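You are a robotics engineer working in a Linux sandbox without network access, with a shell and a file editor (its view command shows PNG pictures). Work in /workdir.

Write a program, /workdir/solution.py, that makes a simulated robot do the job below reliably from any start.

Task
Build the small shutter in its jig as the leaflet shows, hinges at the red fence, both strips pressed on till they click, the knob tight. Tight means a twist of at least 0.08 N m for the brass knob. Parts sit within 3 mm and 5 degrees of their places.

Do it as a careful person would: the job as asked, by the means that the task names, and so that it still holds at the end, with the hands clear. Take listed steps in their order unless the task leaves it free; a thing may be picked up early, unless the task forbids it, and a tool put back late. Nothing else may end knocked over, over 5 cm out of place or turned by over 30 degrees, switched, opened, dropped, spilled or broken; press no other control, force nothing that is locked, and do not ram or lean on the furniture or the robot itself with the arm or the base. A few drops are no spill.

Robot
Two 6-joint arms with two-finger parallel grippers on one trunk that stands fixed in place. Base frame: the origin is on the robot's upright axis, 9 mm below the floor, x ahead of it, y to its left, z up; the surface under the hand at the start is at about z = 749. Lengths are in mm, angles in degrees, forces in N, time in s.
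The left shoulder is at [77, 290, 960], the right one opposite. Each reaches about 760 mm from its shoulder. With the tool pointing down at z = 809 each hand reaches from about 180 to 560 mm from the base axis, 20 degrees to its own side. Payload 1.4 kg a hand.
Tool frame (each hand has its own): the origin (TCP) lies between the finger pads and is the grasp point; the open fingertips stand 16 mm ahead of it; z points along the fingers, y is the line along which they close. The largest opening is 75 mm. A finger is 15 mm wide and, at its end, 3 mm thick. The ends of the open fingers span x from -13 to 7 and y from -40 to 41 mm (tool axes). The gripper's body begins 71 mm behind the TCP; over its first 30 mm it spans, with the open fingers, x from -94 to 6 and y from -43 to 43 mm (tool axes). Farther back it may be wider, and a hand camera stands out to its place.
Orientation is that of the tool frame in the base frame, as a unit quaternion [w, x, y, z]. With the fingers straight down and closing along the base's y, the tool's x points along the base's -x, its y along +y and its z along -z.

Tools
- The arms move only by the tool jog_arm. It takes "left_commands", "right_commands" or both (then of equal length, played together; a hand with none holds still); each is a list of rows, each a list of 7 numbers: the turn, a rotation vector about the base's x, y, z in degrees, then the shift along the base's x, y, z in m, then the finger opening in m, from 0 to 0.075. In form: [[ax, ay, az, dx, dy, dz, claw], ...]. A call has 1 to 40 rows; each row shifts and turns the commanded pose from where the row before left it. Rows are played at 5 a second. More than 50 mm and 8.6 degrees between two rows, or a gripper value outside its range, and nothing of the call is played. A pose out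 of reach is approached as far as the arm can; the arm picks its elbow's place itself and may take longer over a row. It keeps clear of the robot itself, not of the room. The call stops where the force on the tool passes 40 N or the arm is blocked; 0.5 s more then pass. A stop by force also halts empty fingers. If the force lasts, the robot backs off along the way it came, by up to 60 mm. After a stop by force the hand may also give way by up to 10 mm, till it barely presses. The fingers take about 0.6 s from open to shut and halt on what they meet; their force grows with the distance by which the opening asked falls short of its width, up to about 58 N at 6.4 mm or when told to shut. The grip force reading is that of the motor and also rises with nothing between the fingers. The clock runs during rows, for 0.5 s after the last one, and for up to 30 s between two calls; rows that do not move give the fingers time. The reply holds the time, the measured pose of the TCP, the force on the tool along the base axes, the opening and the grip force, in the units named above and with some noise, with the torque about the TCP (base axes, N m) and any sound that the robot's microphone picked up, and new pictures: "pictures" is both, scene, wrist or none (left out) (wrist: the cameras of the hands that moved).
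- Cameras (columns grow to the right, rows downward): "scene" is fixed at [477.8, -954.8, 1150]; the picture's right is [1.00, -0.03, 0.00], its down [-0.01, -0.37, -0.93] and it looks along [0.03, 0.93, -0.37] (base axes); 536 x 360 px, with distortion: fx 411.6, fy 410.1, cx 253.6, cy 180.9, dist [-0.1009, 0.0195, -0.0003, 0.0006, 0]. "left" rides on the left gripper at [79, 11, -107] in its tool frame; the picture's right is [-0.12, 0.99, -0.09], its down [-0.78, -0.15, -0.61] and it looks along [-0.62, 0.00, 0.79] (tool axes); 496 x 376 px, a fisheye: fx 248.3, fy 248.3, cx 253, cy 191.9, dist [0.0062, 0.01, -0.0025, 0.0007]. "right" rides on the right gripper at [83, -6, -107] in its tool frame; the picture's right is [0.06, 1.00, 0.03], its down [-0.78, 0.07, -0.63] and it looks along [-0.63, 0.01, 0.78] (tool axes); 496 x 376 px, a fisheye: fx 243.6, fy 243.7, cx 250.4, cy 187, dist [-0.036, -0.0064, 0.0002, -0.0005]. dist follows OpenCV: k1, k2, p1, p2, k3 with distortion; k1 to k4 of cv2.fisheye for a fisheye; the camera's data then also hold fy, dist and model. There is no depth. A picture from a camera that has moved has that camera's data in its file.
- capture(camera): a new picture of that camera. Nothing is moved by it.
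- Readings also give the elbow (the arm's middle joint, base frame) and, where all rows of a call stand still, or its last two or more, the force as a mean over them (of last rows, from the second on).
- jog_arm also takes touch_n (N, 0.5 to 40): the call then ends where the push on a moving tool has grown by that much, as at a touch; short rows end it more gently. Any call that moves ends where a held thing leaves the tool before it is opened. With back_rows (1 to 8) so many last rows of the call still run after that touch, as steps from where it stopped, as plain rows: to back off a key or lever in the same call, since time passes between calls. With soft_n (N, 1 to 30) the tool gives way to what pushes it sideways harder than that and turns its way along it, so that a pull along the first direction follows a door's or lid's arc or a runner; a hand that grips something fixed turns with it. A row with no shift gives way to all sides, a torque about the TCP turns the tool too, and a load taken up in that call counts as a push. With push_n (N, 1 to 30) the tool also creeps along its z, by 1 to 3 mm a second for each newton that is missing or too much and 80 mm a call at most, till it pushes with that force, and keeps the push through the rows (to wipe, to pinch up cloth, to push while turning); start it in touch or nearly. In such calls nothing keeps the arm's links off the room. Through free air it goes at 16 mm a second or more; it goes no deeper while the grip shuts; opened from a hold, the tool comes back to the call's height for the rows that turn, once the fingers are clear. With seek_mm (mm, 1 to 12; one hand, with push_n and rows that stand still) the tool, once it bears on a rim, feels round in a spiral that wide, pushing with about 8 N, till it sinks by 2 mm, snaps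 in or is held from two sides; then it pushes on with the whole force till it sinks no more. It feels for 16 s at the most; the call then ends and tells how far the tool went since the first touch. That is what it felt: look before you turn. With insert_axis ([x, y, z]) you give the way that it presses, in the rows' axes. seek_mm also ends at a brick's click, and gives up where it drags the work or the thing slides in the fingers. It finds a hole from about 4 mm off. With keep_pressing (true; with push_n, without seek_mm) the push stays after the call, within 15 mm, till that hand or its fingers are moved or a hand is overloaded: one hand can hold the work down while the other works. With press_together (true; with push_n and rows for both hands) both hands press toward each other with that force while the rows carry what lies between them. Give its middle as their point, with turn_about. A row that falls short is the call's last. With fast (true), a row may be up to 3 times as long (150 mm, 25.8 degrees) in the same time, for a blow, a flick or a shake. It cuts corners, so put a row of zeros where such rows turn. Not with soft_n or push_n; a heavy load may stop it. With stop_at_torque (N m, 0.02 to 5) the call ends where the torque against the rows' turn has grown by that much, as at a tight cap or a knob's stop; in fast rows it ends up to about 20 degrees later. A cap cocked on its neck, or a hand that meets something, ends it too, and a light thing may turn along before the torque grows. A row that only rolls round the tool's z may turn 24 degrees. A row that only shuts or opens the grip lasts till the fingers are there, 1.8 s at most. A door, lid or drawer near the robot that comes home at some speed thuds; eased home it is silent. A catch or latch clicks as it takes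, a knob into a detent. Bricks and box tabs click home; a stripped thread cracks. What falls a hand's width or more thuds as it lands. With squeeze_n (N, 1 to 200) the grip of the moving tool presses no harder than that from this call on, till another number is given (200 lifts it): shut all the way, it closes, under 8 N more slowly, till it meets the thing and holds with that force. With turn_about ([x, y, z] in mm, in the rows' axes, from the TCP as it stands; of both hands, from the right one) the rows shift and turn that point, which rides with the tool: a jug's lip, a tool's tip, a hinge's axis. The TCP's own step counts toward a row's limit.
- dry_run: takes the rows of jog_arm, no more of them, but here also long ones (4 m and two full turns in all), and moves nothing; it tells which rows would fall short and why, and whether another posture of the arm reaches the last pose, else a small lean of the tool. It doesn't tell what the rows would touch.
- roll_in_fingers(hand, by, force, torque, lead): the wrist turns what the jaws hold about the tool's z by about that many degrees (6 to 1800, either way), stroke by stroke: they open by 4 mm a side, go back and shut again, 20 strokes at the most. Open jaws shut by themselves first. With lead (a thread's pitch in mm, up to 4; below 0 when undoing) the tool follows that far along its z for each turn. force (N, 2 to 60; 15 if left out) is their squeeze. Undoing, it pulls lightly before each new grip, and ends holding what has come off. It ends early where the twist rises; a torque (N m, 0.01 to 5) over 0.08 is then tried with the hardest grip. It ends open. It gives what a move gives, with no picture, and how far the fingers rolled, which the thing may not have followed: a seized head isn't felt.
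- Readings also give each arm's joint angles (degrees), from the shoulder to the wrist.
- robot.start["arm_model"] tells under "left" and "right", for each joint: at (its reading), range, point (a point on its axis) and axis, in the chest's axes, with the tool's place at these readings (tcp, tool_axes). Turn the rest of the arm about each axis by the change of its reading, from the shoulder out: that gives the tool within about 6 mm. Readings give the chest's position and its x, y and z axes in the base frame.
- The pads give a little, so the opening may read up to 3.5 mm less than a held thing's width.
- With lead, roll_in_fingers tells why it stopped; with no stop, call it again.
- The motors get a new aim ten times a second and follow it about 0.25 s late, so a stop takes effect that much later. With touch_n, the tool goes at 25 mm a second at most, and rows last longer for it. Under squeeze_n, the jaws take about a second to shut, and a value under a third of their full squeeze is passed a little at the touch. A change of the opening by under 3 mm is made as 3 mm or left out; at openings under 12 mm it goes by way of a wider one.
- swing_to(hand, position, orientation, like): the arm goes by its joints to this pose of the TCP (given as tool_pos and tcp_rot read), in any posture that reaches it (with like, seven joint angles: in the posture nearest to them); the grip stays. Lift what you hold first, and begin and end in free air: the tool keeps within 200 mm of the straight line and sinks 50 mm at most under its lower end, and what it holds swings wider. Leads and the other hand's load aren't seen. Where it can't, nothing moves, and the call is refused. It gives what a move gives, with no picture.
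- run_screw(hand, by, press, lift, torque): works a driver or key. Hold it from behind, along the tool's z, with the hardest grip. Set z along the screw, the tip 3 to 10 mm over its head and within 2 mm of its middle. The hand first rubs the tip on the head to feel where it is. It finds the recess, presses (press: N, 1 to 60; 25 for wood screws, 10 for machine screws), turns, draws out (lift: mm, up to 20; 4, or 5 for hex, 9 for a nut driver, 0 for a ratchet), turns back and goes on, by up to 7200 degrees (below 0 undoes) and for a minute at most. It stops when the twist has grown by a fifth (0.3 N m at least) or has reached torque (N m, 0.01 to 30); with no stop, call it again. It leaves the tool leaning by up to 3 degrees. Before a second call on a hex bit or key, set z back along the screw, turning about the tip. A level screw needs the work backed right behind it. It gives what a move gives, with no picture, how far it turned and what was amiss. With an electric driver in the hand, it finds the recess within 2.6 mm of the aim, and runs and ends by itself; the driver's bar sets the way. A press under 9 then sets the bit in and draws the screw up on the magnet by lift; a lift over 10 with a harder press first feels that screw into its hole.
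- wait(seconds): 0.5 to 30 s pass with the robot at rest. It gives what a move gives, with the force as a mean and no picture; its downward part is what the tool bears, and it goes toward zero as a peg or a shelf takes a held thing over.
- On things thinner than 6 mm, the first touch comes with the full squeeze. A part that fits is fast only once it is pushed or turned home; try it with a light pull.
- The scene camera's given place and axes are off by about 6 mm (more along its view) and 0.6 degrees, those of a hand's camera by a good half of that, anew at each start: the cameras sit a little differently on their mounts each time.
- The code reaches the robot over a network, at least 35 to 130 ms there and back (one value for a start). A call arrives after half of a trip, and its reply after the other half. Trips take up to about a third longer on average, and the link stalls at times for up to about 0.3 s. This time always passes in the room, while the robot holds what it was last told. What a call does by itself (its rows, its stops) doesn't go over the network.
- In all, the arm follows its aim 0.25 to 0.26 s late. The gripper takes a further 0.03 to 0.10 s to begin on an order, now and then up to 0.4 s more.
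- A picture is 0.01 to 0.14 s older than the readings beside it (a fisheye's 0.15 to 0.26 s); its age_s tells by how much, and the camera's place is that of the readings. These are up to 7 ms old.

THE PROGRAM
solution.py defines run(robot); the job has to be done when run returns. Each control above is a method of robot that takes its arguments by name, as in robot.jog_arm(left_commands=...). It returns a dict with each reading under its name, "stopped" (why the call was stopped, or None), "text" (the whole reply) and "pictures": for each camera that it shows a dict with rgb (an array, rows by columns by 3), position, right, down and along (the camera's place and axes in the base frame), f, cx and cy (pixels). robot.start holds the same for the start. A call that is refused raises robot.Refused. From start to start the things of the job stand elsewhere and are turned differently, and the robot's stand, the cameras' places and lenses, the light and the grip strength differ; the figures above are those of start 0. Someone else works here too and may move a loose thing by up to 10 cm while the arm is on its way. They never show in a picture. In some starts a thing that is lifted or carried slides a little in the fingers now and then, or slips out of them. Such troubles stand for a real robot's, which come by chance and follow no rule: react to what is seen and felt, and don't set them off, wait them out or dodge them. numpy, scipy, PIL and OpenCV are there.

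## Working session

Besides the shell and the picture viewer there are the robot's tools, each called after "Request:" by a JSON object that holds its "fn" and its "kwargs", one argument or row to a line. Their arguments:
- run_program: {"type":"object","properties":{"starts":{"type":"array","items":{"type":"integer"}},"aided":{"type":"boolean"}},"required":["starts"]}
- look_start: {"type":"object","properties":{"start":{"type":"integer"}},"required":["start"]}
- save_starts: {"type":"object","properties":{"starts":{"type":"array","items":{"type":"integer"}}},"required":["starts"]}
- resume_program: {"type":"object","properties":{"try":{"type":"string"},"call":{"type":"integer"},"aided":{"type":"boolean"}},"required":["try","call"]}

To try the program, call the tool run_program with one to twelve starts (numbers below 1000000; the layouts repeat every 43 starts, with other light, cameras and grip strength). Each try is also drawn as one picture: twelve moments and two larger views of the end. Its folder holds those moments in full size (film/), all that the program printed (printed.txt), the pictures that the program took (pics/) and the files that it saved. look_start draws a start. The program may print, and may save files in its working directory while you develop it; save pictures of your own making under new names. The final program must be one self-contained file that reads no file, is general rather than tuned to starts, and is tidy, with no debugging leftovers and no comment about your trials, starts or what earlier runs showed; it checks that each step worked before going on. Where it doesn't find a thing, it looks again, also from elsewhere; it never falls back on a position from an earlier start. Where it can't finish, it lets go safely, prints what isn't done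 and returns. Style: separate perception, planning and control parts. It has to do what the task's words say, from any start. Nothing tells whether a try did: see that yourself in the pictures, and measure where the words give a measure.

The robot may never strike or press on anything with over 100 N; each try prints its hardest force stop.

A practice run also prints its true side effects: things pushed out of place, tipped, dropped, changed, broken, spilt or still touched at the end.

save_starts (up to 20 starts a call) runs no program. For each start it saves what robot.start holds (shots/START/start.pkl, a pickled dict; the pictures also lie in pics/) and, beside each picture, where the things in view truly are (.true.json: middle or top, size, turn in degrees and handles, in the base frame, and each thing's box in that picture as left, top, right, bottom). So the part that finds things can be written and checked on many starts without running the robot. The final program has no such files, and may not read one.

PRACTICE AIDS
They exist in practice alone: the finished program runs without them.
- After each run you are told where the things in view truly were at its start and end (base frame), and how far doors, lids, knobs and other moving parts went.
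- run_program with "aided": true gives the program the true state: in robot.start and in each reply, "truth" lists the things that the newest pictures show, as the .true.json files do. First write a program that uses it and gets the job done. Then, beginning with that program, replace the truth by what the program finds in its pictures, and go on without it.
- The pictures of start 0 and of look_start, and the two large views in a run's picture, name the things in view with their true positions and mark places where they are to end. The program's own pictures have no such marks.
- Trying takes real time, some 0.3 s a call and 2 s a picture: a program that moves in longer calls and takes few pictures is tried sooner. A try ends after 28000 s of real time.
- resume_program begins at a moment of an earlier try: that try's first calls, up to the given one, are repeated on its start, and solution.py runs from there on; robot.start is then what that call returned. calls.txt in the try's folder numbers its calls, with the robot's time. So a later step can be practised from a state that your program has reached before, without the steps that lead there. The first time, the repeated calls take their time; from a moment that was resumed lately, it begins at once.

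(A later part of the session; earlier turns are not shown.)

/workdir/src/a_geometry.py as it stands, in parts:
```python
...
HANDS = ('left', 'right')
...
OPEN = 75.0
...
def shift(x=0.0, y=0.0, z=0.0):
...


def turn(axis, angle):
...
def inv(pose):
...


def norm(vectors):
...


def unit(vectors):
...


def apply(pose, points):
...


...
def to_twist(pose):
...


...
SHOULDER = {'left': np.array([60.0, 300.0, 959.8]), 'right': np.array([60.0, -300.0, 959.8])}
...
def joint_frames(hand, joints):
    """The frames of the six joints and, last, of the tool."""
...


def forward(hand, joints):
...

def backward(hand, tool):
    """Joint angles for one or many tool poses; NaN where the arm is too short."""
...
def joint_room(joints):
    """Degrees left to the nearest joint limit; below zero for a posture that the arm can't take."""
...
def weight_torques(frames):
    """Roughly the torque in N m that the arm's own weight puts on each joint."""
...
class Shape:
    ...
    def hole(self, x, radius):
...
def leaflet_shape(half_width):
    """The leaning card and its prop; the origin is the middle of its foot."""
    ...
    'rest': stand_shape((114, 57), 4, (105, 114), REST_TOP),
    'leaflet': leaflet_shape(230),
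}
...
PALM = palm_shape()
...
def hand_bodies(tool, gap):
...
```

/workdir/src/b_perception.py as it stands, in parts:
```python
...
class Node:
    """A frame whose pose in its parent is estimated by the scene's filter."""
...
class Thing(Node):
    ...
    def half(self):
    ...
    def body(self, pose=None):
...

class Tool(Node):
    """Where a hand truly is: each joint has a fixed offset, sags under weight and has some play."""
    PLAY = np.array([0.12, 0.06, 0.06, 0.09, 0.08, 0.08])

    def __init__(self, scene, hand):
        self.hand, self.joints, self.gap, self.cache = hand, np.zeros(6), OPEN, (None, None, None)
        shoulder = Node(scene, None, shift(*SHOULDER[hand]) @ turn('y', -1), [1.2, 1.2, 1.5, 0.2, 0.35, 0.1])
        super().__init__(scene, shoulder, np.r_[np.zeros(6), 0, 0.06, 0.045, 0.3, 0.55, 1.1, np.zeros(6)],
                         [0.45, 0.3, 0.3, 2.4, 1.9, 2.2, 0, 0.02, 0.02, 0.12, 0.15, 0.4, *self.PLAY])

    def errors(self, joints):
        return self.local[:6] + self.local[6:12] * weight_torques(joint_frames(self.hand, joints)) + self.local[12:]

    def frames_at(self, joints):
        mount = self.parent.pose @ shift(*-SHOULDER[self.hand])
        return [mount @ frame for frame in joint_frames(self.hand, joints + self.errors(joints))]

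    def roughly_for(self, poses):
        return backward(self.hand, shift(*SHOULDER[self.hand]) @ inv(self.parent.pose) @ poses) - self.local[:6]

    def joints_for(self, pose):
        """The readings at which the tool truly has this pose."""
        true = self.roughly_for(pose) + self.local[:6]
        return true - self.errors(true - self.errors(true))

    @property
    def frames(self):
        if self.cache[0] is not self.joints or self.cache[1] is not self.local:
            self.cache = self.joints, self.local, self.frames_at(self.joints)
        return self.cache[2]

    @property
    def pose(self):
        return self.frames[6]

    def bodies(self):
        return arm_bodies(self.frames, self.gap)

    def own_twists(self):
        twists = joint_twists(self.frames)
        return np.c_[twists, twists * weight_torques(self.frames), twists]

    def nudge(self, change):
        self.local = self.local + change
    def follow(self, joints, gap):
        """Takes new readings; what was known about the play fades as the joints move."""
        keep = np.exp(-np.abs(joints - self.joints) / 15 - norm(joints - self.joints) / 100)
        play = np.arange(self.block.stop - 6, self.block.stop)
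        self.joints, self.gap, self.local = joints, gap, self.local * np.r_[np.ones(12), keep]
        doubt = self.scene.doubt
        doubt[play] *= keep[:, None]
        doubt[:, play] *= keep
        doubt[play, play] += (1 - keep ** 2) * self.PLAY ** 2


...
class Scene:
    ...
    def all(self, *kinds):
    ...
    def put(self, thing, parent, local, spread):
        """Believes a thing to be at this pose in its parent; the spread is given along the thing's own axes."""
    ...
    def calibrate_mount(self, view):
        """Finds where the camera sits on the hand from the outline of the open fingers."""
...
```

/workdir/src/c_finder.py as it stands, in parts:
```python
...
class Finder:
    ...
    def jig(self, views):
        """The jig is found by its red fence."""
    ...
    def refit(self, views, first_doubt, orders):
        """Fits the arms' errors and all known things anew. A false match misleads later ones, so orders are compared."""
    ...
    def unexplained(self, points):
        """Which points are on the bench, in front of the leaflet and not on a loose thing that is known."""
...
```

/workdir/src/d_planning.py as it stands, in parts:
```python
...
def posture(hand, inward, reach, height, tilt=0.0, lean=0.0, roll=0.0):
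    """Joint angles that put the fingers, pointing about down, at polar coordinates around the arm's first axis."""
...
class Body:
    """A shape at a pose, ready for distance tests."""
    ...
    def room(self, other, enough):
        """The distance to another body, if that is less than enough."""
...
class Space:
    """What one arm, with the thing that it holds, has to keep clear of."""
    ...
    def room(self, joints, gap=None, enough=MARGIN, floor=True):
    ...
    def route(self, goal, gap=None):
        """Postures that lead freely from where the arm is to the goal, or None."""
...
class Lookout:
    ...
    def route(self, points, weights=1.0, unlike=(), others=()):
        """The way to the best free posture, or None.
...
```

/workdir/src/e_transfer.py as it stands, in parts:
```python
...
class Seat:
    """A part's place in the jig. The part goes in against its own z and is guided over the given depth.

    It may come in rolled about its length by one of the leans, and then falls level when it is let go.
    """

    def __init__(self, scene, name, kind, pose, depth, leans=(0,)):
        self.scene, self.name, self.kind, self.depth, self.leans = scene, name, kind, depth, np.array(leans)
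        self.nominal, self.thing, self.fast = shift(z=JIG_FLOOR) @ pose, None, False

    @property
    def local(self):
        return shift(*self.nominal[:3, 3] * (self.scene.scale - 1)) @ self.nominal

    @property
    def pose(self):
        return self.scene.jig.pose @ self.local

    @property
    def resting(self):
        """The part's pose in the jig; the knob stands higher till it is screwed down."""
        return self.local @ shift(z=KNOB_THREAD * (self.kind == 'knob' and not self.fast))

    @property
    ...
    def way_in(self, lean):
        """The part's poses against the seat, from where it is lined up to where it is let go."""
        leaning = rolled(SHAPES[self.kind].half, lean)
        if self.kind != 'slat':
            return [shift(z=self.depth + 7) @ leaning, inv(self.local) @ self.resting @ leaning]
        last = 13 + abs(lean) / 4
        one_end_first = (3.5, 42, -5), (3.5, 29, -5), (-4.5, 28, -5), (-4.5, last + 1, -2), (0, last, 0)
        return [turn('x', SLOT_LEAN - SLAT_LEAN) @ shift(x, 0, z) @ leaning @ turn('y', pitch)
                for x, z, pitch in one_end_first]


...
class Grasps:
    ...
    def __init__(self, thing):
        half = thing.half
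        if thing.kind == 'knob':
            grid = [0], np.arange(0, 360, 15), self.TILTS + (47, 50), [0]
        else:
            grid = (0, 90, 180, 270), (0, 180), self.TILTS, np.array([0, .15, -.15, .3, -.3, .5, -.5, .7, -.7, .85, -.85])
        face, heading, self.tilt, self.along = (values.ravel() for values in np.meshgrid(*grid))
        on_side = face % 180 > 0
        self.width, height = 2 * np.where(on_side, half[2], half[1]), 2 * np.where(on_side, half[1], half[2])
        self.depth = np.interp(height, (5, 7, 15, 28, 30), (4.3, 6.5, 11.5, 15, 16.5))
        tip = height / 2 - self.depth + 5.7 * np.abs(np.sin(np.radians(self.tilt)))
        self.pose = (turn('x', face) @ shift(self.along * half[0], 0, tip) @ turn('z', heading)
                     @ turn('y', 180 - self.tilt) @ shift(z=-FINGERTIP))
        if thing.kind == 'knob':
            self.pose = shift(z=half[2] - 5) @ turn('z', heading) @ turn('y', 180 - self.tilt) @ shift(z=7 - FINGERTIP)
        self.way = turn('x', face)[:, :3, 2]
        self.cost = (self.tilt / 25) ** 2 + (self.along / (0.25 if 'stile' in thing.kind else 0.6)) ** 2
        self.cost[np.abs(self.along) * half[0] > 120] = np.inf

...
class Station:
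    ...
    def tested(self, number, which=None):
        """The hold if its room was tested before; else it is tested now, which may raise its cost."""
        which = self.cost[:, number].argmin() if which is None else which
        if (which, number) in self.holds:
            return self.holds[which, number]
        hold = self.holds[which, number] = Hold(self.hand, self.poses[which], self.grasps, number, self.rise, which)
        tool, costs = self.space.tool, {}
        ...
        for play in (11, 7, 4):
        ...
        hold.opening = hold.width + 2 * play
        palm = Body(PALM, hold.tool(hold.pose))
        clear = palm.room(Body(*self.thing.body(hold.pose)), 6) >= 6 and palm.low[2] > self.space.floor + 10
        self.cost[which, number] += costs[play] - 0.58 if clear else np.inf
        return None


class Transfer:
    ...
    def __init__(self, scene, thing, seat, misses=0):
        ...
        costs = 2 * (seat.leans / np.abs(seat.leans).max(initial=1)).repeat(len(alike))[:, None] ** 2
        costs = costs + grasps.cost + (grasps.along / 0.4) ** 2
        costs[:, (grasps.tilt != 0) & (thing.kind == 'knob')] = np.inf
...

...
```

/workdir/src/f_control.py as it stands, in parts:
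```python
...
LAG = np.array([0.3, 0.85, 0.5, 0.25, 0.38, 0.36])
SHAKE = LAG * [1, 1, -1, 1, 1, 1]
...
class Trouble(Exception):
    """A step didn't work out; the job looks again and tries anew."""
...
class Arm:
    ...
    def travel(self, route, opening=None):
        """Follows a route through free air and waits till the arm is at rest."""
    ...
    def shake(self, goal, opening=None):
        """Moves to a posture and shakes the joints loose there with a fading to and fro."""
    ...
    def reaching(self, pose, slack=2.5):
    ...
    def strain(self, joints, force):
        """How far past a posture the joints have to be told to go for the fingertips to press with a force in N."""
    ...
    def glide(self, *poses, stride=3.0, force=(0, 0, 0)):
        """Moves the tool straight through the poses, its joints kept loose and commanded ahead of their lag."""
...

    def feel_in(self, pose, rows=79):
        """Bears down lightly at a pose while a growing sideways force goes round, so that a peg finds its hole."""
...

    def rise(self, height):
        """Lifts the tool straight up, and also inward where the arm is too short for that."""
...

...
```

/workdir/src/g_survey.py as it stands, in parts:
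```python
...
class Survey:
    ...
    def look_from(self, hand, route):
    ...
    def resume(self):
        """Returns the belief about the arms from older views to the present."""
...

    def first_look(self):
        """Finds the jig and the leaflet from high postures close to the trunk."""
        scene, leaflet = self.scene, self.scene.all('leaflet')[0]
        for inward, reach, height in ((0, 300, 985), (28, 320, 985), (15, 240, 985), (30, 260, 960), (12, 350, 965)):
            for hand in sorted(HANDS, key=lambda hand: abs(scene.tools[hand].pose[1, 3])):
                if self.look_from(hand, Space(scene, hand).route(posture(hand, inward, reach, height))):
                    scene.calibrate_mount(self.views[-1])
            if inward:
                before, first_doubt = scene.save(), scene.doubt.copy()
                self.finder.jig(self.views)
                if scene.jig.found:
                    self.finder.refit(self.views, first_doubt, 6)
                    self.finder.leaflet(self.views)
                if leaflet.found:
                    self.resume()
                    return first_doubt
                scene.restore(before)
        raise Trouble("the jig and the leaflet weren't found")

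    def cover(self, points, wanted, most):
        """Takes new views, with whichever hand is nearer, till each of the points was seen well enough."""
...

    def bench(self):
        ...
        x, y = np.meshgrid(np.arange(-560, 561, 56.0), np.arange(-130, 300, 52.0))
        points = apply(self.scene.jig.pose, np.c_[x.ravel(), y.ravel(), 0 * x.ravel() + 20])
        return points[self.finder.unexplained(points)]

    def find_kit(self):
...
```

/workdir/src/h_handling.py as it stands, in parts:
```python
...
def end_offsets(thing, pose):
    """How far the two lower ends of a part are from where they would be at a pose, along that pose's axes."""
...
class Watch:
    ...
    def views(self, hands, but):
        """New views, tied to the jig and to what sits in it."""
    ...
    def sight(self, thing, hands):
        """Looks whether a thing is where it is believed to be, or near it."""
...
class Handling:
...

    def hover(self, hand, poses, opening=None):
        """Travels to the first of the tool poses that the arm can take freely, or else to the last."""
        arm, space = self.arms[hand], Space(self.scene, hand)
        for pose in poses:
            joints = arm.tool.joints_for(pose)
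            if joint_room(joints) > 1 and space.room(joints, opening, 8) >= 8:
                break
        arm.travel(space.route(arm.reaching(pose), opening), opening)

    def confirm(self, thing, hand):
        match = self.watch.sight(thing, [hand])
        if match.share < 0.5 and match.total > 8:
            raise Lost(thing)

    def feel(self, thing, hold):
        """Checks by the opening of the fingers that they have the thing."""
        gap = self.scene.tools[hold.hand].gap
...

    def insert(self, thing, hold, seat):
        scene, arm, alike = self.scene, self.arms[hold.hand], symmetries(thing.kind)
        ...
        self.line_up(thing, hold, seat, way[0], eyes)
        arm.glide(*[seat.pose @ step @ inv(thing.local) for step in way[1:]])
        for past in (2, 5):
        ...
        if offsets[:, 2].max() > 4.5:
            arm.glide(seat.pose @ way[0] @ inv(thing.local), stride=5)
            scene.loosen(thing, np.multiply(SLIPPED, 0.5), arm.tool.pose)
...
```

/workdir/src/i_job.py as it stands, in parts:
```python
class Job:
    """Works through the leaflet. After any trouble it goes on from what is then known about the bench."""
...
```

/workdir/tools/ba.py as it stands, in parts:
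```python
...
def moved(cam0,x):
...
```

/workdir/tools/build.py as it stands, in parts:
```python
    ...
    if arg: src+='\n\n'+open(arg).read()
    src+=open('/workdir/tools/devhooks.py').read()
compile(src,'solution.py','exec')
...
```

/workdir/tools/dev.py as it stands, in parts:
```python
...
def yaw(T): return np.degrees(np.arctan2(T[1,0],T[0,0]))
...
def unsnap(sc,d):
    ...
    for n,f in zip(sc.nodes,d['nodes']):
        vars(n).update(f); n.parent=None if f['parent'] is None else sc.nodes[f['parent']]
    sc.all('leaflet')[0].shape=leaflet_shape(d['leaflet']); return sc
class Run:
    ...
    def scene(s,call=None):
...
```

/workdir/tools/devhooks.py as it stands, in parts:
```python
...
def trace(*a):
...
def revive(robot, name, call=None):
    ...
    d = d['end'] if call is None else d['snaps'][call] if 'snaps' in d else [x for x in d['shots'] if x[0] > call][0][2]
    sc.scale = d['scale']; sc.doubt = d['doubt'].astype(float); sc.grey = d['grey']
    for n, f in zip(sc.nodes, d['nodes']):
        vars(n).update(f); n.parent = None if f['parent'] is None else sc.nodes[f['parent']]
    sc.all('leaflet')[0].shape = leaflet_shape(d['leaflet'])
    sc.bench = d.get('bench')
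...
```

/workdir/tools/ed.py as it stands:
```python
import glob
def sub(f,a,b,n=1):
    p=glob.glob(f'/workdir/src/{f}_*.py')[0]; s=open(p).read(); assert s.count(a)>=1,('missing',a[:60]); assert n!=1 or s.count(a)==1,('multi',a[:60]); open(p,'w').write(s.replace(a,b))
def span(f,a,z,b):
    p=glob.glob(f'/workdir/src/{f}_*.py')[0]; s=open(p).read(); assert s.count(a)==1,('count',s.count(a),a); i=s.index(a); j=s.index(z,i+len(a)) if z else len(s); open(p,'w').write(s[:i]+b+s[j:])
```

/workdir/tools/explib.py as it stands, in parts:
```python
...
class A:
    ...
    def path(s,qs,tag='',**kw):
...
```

```bash
cd /workdir && cat > /tmp/d.py <<'E'
exec(open('/workdir/tools/dev.py').read())
for name,h,j,e in [('026_start0','right',[8.3,70.7,26.9,78,-8,106.8],(-3.3,5,-1.5)),('026_start1','left',[-37,73,26,81,-4,-45],(.9,7.2,-2.3)),('026_start1','left',[-13,71,28,65,13,57],(1.8,6.4,-2)),('026_start1','left',[-45,67,24,79,-21,-50],(.3,2,-.1)),('028_start10','left',[-52,65,28,75,-23,-30],(4.3,1.2,-2.8)),('028_start11','left',[-40,65,26,74,-15,-44],(0,0,0)),('028_start11','right',[26,65,37,51,-41,-67],(-6,2.6,-4.7)),('028_start15','right',[-6,70,23,77,-8,109],(-5.4,-6.8,-1)),('026_start6','right',[36,60,32,82,-7,-56],(3.2,.3,-4.4))]:
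    sc=Run(name).scene(); t=sc.tools[h]; j=np.array(j,float); t.local[12:]=0
    read=forward(h,j); F=shift(*read[:3,3])@turn('z',j[0])
    print(name,h,e,'joint part',to_twist(inv(F)@forward(h,j+t.errors(j))@inv(read)@F).round(1),'off',t.local[:6].round(1),'err',t.errors(j).round(1),'base',to_twist(shift(*-SHOULDER[h])@t.parent.pose).round(1))
E
python3 /tmp/d.py
```

```text
026_start0 right (-3.3, 5, -1.5) joint part [-9.5 -1.8 -8.9  2.   2.9 -0.2] off [-0.8  0.3  0.1  1.7 -2.1 -0.5] err [-0.8  1.1  0.1  1.8 -2.  -0.5] base [ 1.6 -1.2 -0.6 -0.  -1.3 -0. ]
026_start1 left (0.9, 7.2, -2.3) joint part [ 7.5  1.5 -8.  -0.3 -1.6 -0.7] off [ 0.2 -0.6  0.8 -2.9  0.3  0.9] err [ 0.2  0.4  0.9 -2.9  0.3  0.9] base [-4.2 -0.4  0.5 -0.1 -0.8  0. ]
026_start1 left (1.8, 6.4, -2) joint part [ 7.6  1.7 -6.3  0.  -1.6 -0.7] off [ 0.2 -0.6  0.8 -2.9  0.3  0.9] err [ 0.2  0.4  0.9 -2.7  0.2  0.9] base [-4.2 -0.4  0.5 -0.1 -0.8  0. ]
026_start1 left (0.3, 2, -0.1) joint part [ 7.8  1.  -6.8 -0.3 -1.2 -0.7] off [ 0.2 -0.6  0.8 -2.9  0.3  0.9] err [ 0.2  0.4  0.9 -2.8  0.5  0.9] base [-4.2 -0.4  0.5 -0.1 -0.8  0. ]
028_start10 left (4.3, 1.2, -2.8) joint part [  9.8 -12.4 -14.4  -4.9  -2.2   1.7] off [ 0.2 -0.1  0.4 -3.   4.3 -2.7] err [ 0.2  0.9  0.8 -3.   4.5 -2.7] base [-1.   3.5  1.9  0.2 -0.9  0. ]
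028_start11 left (0, 0, 0) joint part [ -2.5 -14.7  -8.4  -0.4   0.8   1. ] off [-1.5 -0.   0.4  0.2 -0.2 -2.6] err [-1.5  0.6  0.6  0.3 -0.2 -2.6] base [-0.4  1.5  1.1 -0.2 -0.9 -0. ]
028_start11 right (-6, 2.6, -4.7) joint part [-17.9 -14.  -21.8  -0.4   6.2  -1.7] off [-1.2  0.7 -0.4  4.2  0.4  0.3] err [-1.2  1.5  0.1  4.4  0.6  0.4] base [-1.4 -2.8 -1.   0.3 -1.1  0. ]
028_start15 right (-5.4, -6.8, -1) joint part [-13.  -16.4  -5.2   0.1   3.3   0.3] off [-1.8  0.  -0.8  3.4 -0.5 -2.1] err [-1.8  0.6 -0.6  3.6 -0.4 -2.1] base [-1.9  0.5 -1.4 -0.2 -0.5 -0. ]
026_start6 right (3.2, 0.3, -4.4) joint part [  6.4  -0.7 -11.5   1.7  -1.   -4.7] off [-0.7 -1.4  1.6 -3.7 -1.2  4.2] err [-0.7  0.4  1.8 -3.7 -1.2  4.2] base [-5.8  0.8 -1.2 -0.2 -2.1 -0. ]
```

```bash
cd /workdir
cat > /tmp/e.py <<'E'
import sys; sys.path.insert(0,'/workdir/tools')
from ed import *
span('b','class Tool(Node):','    @property\n    def frames(self)','''class Tool(Node):
    """Where a hand truly is: each joint has a fixed offset, sags under weight and has some play.

    As the elbow comes straight, the whole arm also strays by some millimetres.
    """
    PLAY = np.array([0.12, 0.06, 0.06, 0.09, 0.08, 0.08, 4.5, 4.5, 3.0])

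    def __init__(self, scene, hand):
        self.hand, self.joints, self.gap, self.cache = hand, np.zeros(6), OPEN, (None, None, None)
        shoulder = Node(scene, None, shift(*SHOULDER[hand]) @ turn('y', -1), [1.2, 1.2, 1.5, 0.2, 0.35, 0.1])
        super().__init__(scene, shoulder, np.r_[np.zeros(6), 0, 0.06, 0.045, 0.3, 0.55, 1.1, 0 * self.PLAY],
                         [0.45, 0.3, 0.3, 2.4, 1.9, 2.2, 0, 0.02, 0.02, 0.12, 0.15, 0.4, *self.PLAY])

    def errors(self, joints):
        return self.local[:6] + self.local[6:12] * weight_torques(joint_frames(self.hand, joints)) + self.local[12:18]

    @staticmethod
    def straying(joints):
        return turn('z', joints[0])[:3, :3] * np.interp(joints[2], (22, 28, 40, 56), (1.4, 1, 0.45, 0))

    def frames_at(self, joints):
        mount = shift(*self.straying(joints) @ self.local[18:]) @ self.parent.pose @ shift(*-SHOULDER[self.hand])
        return [mount @ frame for frame in joint_frames(self.hand, joints + self.errors(joints))]

    def roughly_for(self, poses):
        return backward(self.hand, shift(*SHOULDER[self.hand]) @ inv(self.parent.pose) @ poses) - self.local[:6]

    def joints_for(self, pose):
        """The readings at which the tool truly has this pose."""
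        joints = self.roughly_for(pose)
        for _ in range(3):
            true = self.roughly_for(shift(*-self.straying(joints) @ self.local[18:]) @ pose) + self.local[:6]
            joints = true - self.errors(joints)
        return joints

''')
sub('b',"return np.c_[twists, twists * weight_torques(self.frames), twists]","return np.c_[twists, twists * weight_torques(self.frames), twists, np.eye(6, 3) @ self.straying(self.joints)]")
sub('b',"""        keep = np.exp(-np.abs(joints - self.joints) / 15 - norm(joints - self.joints) / 100)
        play = np.arange(self.block.stop - 6, self.block.stop)
""","""        moved = np.abs(joints - self.joints)
        keep = np.exp(-np.r_[moved / 15, [moved[2] / 40] * 3] - norm(moved) / 100)
        play = np.arange(self.block.start + 12, self.block.stop)
""")
# hinges
sub('e',".5, -.5, .7, -.7, .85, -.85]",".5, -.5, .74, -.74, .85, -.85]")
sub('e',"""        palm = Body(PALM, hold.tool(hold.pose))
        clear = palm.room(Body(*self.thing.body(hold.pose)), 6) >= 6 and palm.low[2] > self.space.floor + 10
""","""        part, palm = Body(*self.thing.body(hold.pose)), Body(PALM, hold.tool(hold.pose))
        fingers = [Body(*finger) for x in (-3, 3) for finger in hand_bodies(hold.tool(hold.pose @ shift(x)), hold.width + 4)[:2]]
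        clear = (palm.room(part, 6) >= 6 and palm.low[2] > self.space.floor + 10
                 and all(finger.room(part, 1) > 0 for finger in fingers))
""")
# feel_in
span('f','    def feel_in(self','    def rise(self','''    def bear(self, joints, forces):
        """Presses at a posture with one force after the other, the joints kept loose. Gives the tool's place."""
        ahead = LAG * np.clip(self.strain(joints, [0, 0, -10]), -1, 1) * [0, 1, 1, 0, 0, 0]
        shakes = np.outer([*(-1) ** np.arange(len(forces) - 1), 0], SHAKE)
        self.play([joints + (ahead + shake) / 2 + self.strain(joints, force) for shake, force in zip(shakes, forces)])
        return self.tool.pose[:3, 3]

    def feel_in(self, pose, rows=74):
        """Bears down lightly at a pose while a growing sideways force goes round, so that a peg finds its hole.

        Tells whether the tool is then held from both sides.
        """
        joints, down = self.reaching(pose), np.array([0, 0, -3.0])
        across = 2.4 * turn('z', joints[0])[:3, 1]
        around = turn('z', 57 * np.arange(-rows, 0))[:, :3, :3] @ np.linspace(across / 8 + 0.4 * down, across + down, rows)[..., None]
        ends = self.bear(joints, [*around[..., 0], *[down + across] * 6]), self.bear(joints, [down, *[down - across] * 6])
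        middle = self.bear(joints, [down] * 5)
        trace('felt', joints[2].round(), norm(np.subtract(*ends)[:2]), *[end - pose[:3, 3] for end in (*ends, middle)])
        return norm(np.subtract(*ends)[:2]) < 10 and norm((middle - pose[:3, 3])[:2]) < 7

''')
sub('e',"""    @property
    def done(self):""","""    @property
    def pegged(self):
        return self.kind.endswith(('rail', 'strip', 'knob'))

    @property
    def done(self):""")
sub('e',"return [shift(z=self.depth + 7) @ leaning","return [shift(z=self.depth + self.HOVER) @ leaning")
sub('e','''then falls level when it is let go.
    """
''','''then falls level when it is let go.
    """
    HOVER = 7.0
''')
sub('e',"costs = costs + grasps.cost + (grasps.along / 0.4) ** 2","costs = costs + grasps.cost + (grasps.along / (0.25 if thing.kind == 'three-hole strip' else 0.4)) ** 2")
span('h',"        arm.glide(*[seat.pose @ step @ inv(thing.local) for step in way[1:]])","            arm.glide(seat.pose @ way[0] @ inv(thing.local), stride=5)","""        if not self.lower(thing, arm, seat, way, eyes):
""")
sub('h',"    def insert(self, thing, hold, seat):",'''    def lower(self, thing, arm, seat, way, eyes):
        """Lowers a part that is lined up into its seat, and tells whether it went in."""
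        def tool(step, deeper=0.0):
            return seat.pose @ shift(z=-deeper) @ step @ inv(thing.local)

        def too_high():
            trace('inserted', end_offsets(thing, seat.pose @ way[-1]).ravel())
            return end_offsets(thing, seat.pose @ way[-1])[:, 2].max()

        if seat.pegged:
            arm.glide(tool(way[0], seat.HOVER + 1))
            if not arm.feel_in(tool(way[0], seat.HOVER + 0.5)):
                return False
        arm.glide(*map(tool, way[1:]))
        for deeper in (2, 5):
            if too_high() > 2:
                arm.shake(arm.reaching(tool(way[-1], deeper)))
        self.watch.sight(thing, eyes)
        trace('in', seat.name, arm.hand, end_offsets(thing, seat.pose @ way[-1]).ravel().round(1))
        return too_high() < (7 if thing.kind == 'knob' else 4.5)

    def insert(self, thing, hold, seat):''')
span('h','    def hover(self, hand','    def confirm(self','''    def hover(self, hand, poses, opening=None):
        """Travels to the first of the tool poses that the arm can take freely, or else to the last.

        At full stretch, the higher of them are taken a little farther in.
        """
        arm, space, poses = self.arms[hand], Space(self.scene, hand), list(poses)
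        inward = unit((SHOULDER[hand] - poses[-1][:3, 3]) * [1, 1, 0])
        for pose in poses:
            if not arm.tool.joints_for(pose)[2] > 48:
                pose = shift(*0.25 * inward * (pose - poses[-1])[2, 3]) @ pose
            joints = arm.tool.joints_for(pose)
            if joint_room(joints) > 1 and space.room(joints, opening, 8) >= 8:
                break
        arm.travel(space.route(arm.reaching(pose), opening), opening)

''')
E
python3 /tmp/e.py
python3 - <<'E'
import re
for f in ('/workdir/tools/dev.py','/workdir/tools/devhooks.py'):
    s=open(f).read()
    a="n.parent=None if f['parent'] is None else sc.nodes[f['parent']]\n"; b="n.parent = None if f['parent'] is None else sc.nodes[f['parent']]\n"
    for k in (a,b): s=s.replace(k,k+"        if isinstance(n,Tool): n.local=np.pad(n.local,(0,21-len(n.local)))\n")
    s=s.replace("d['doubt'].astype(float)","_grow(sc,d['doubt'].astype(float))")
    s+='''
def _grow(sc,P):
    if len(P)<len(sc.doubt):
        for t in sc.tools.values(): P=np.insert(np.insert(P,[t.block.stop-3]*3,0,0),[t.block.stop-3]*3,0,1)
    return P
'''
    open(f,'w').write(s)
E
python3 tools/res.py 028_start11 620 630
```

```text
623 l [-12  36  58  51 -10  36] 212/283 217/283 [0.8 3.  1.2] [1.4 3.6 0.5] [0.6 0.4 0.7] [ 0.  0.  0. -0. -0. -0.  0.  0.  0.]
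624 r [ 26  66  37  50 -40 -66] 148/334 221/346 [ 1.5 -0.4 -1.4] [ 2.1 -7.4 -1.1] [0.6 0.9 0.4] [-0. -0. -0. -0.  0. -0.  0.  0.  0.]
629 l [-12  36  58  51 -10  36] 156/188 159/188 [ 0.  -0.5 -0.2] [-0.3 -2.8  0.1] [0.6 0.6 0.8] [ 0.24 -0.04 -0.09 -0.19 -0.01 -0.27  0.    0.    0.  ]
630 r [ 26  69  41  45 -40 -66] 215/260 221/264 [ 0.4 -0.5 -0. ] [ 0.8 -4.3 -0.1] [0.6 0.9 0.2] [ 0.07  0.09  0.12  0.21 -0.06  0.02  0.    0.    0.  ]
```

```bash
cd /workdir && cat > /tmp/f.py <<'E'
exec(open('/workdir/tools/dev.py').read())
for d in sorted(glob.glob('/workdir/runs/02[68]_*')):
    sc=Run(d.split('/')[-1]).scene(); l=sc.all('leaflet')[0]
    if l.found: print(d[-8:],l.local[:2,3].round(),round(yaw(l.local)),l.half[0].round(),sc.jig.pose[:2,3].round(),round(yaw(sc.jig.pose)))
E
python3 /tmp/f.py
```

```text
6_start0 [-21. 268.] 7 213.0 [434.   3.] -85
6_start1 [-80. 269.] 5 223.0 [449.  97.] -83
6_start2 [ 34. 260.] -6 210.0 [488. 184.] -58
6_start3 [-61. 239.] 1 230.0 [437. -22.] -88
6_start4 [ 16. 238.] 8 203.0 [ 373. -161.] -95
6_start5 [  1. 260.] 1 225.0 [376.  53.] -86
6_start6 [ 41. 237.] 2 208.0 [387. -15.] -92
6_start7 [102. 249.] -1 235.0 [ 355. -136.] -99
_start10 [-72. 272.] -7 213.0 [415. -89.] -105
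_start11 [-65. 263.] -2 215.0 [468.  58.] -83
_start12 [ 46. 248.] -8 227.0 [491.  -9.] -82
_start14 [-80. 286.] -5 253.0 [488.  59.] -77
_start15 [ 63. 254.] -14 205.0 [ 494. -141.] -101
8_start8 [-27. 253.] 5 225.0 [475.  -3.] -78
8_start9 [-57. 257.] 10 212.0 [ 372. -110.] -90
```

```bash
cd /workdir && cat > /tmp/e.py <<'E'
import sys; sys.path.insert(0,'/workdir/tools')
from ed import *
span('g','    def first_look(self):','    def cover(self','''    def first_look(self):
        """Finds the jig from high postures close to the trunk. Till the leaflet is seen, a large one is assumed."""
        scene, leaflet = self.scene, self.scene.all('leaflet')[0]
        for inward, reach, height in ((0, 300, 985), (28, 320, 985), (15, 240, 985), (30, 260, 960), (12, 350, 965)):
            for hand in sorted(HANDS, key=lambda hand: abs(scene.tools[hand].pose[1, 3])):
                if self.look_from(hand, Space(scene, hand).route(posture(hand, inward, reach, height))):
                    scene.calibrate_mount(self.views[-1])
            if inward:
                first_doubt = scene.doubt.copy()
                self.finder.jig(self.views)
                if scene.jig.found:
                    self.finder.refit(self.views, first_doubt, 6)
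                    scene.put(leaflet, scene.jig, shift(y=190), np.zeros(6))
                    self.finder.leaflet(self.views)
                self.resume()
                if scene.jig.found:
                    return first_doubt
        raise Trouble("the jig wasn't found")

''')
sub('a',"leaflet_shape(230)","leaflet_shape(340)")
sub('g',"""        points = apply(self.scene.jig.pose, np.c_[x.ravel(), y.ravel(), 0 * x.ravel() + 20])
        return points[self.finder.unexplained(points)]
""","""        return apply(self.scene.jig.pose, np.c_[x.ravel(), y.ravel(), 0 * x.ravel() + 20])
""")
E
python3 /tmp/e.py; cat > exp/survey.py <<'E'
def run(robot):
    job = Job(robot); job.survey.find_kit()
    print([t.kind for t in job.scene.things if not t.found], len(job.survey.views), job.scene.all('leaflet')[0].half[0].round())
E
python3 tools/build.py exp/survey.py
```

```text
2500 lines
```

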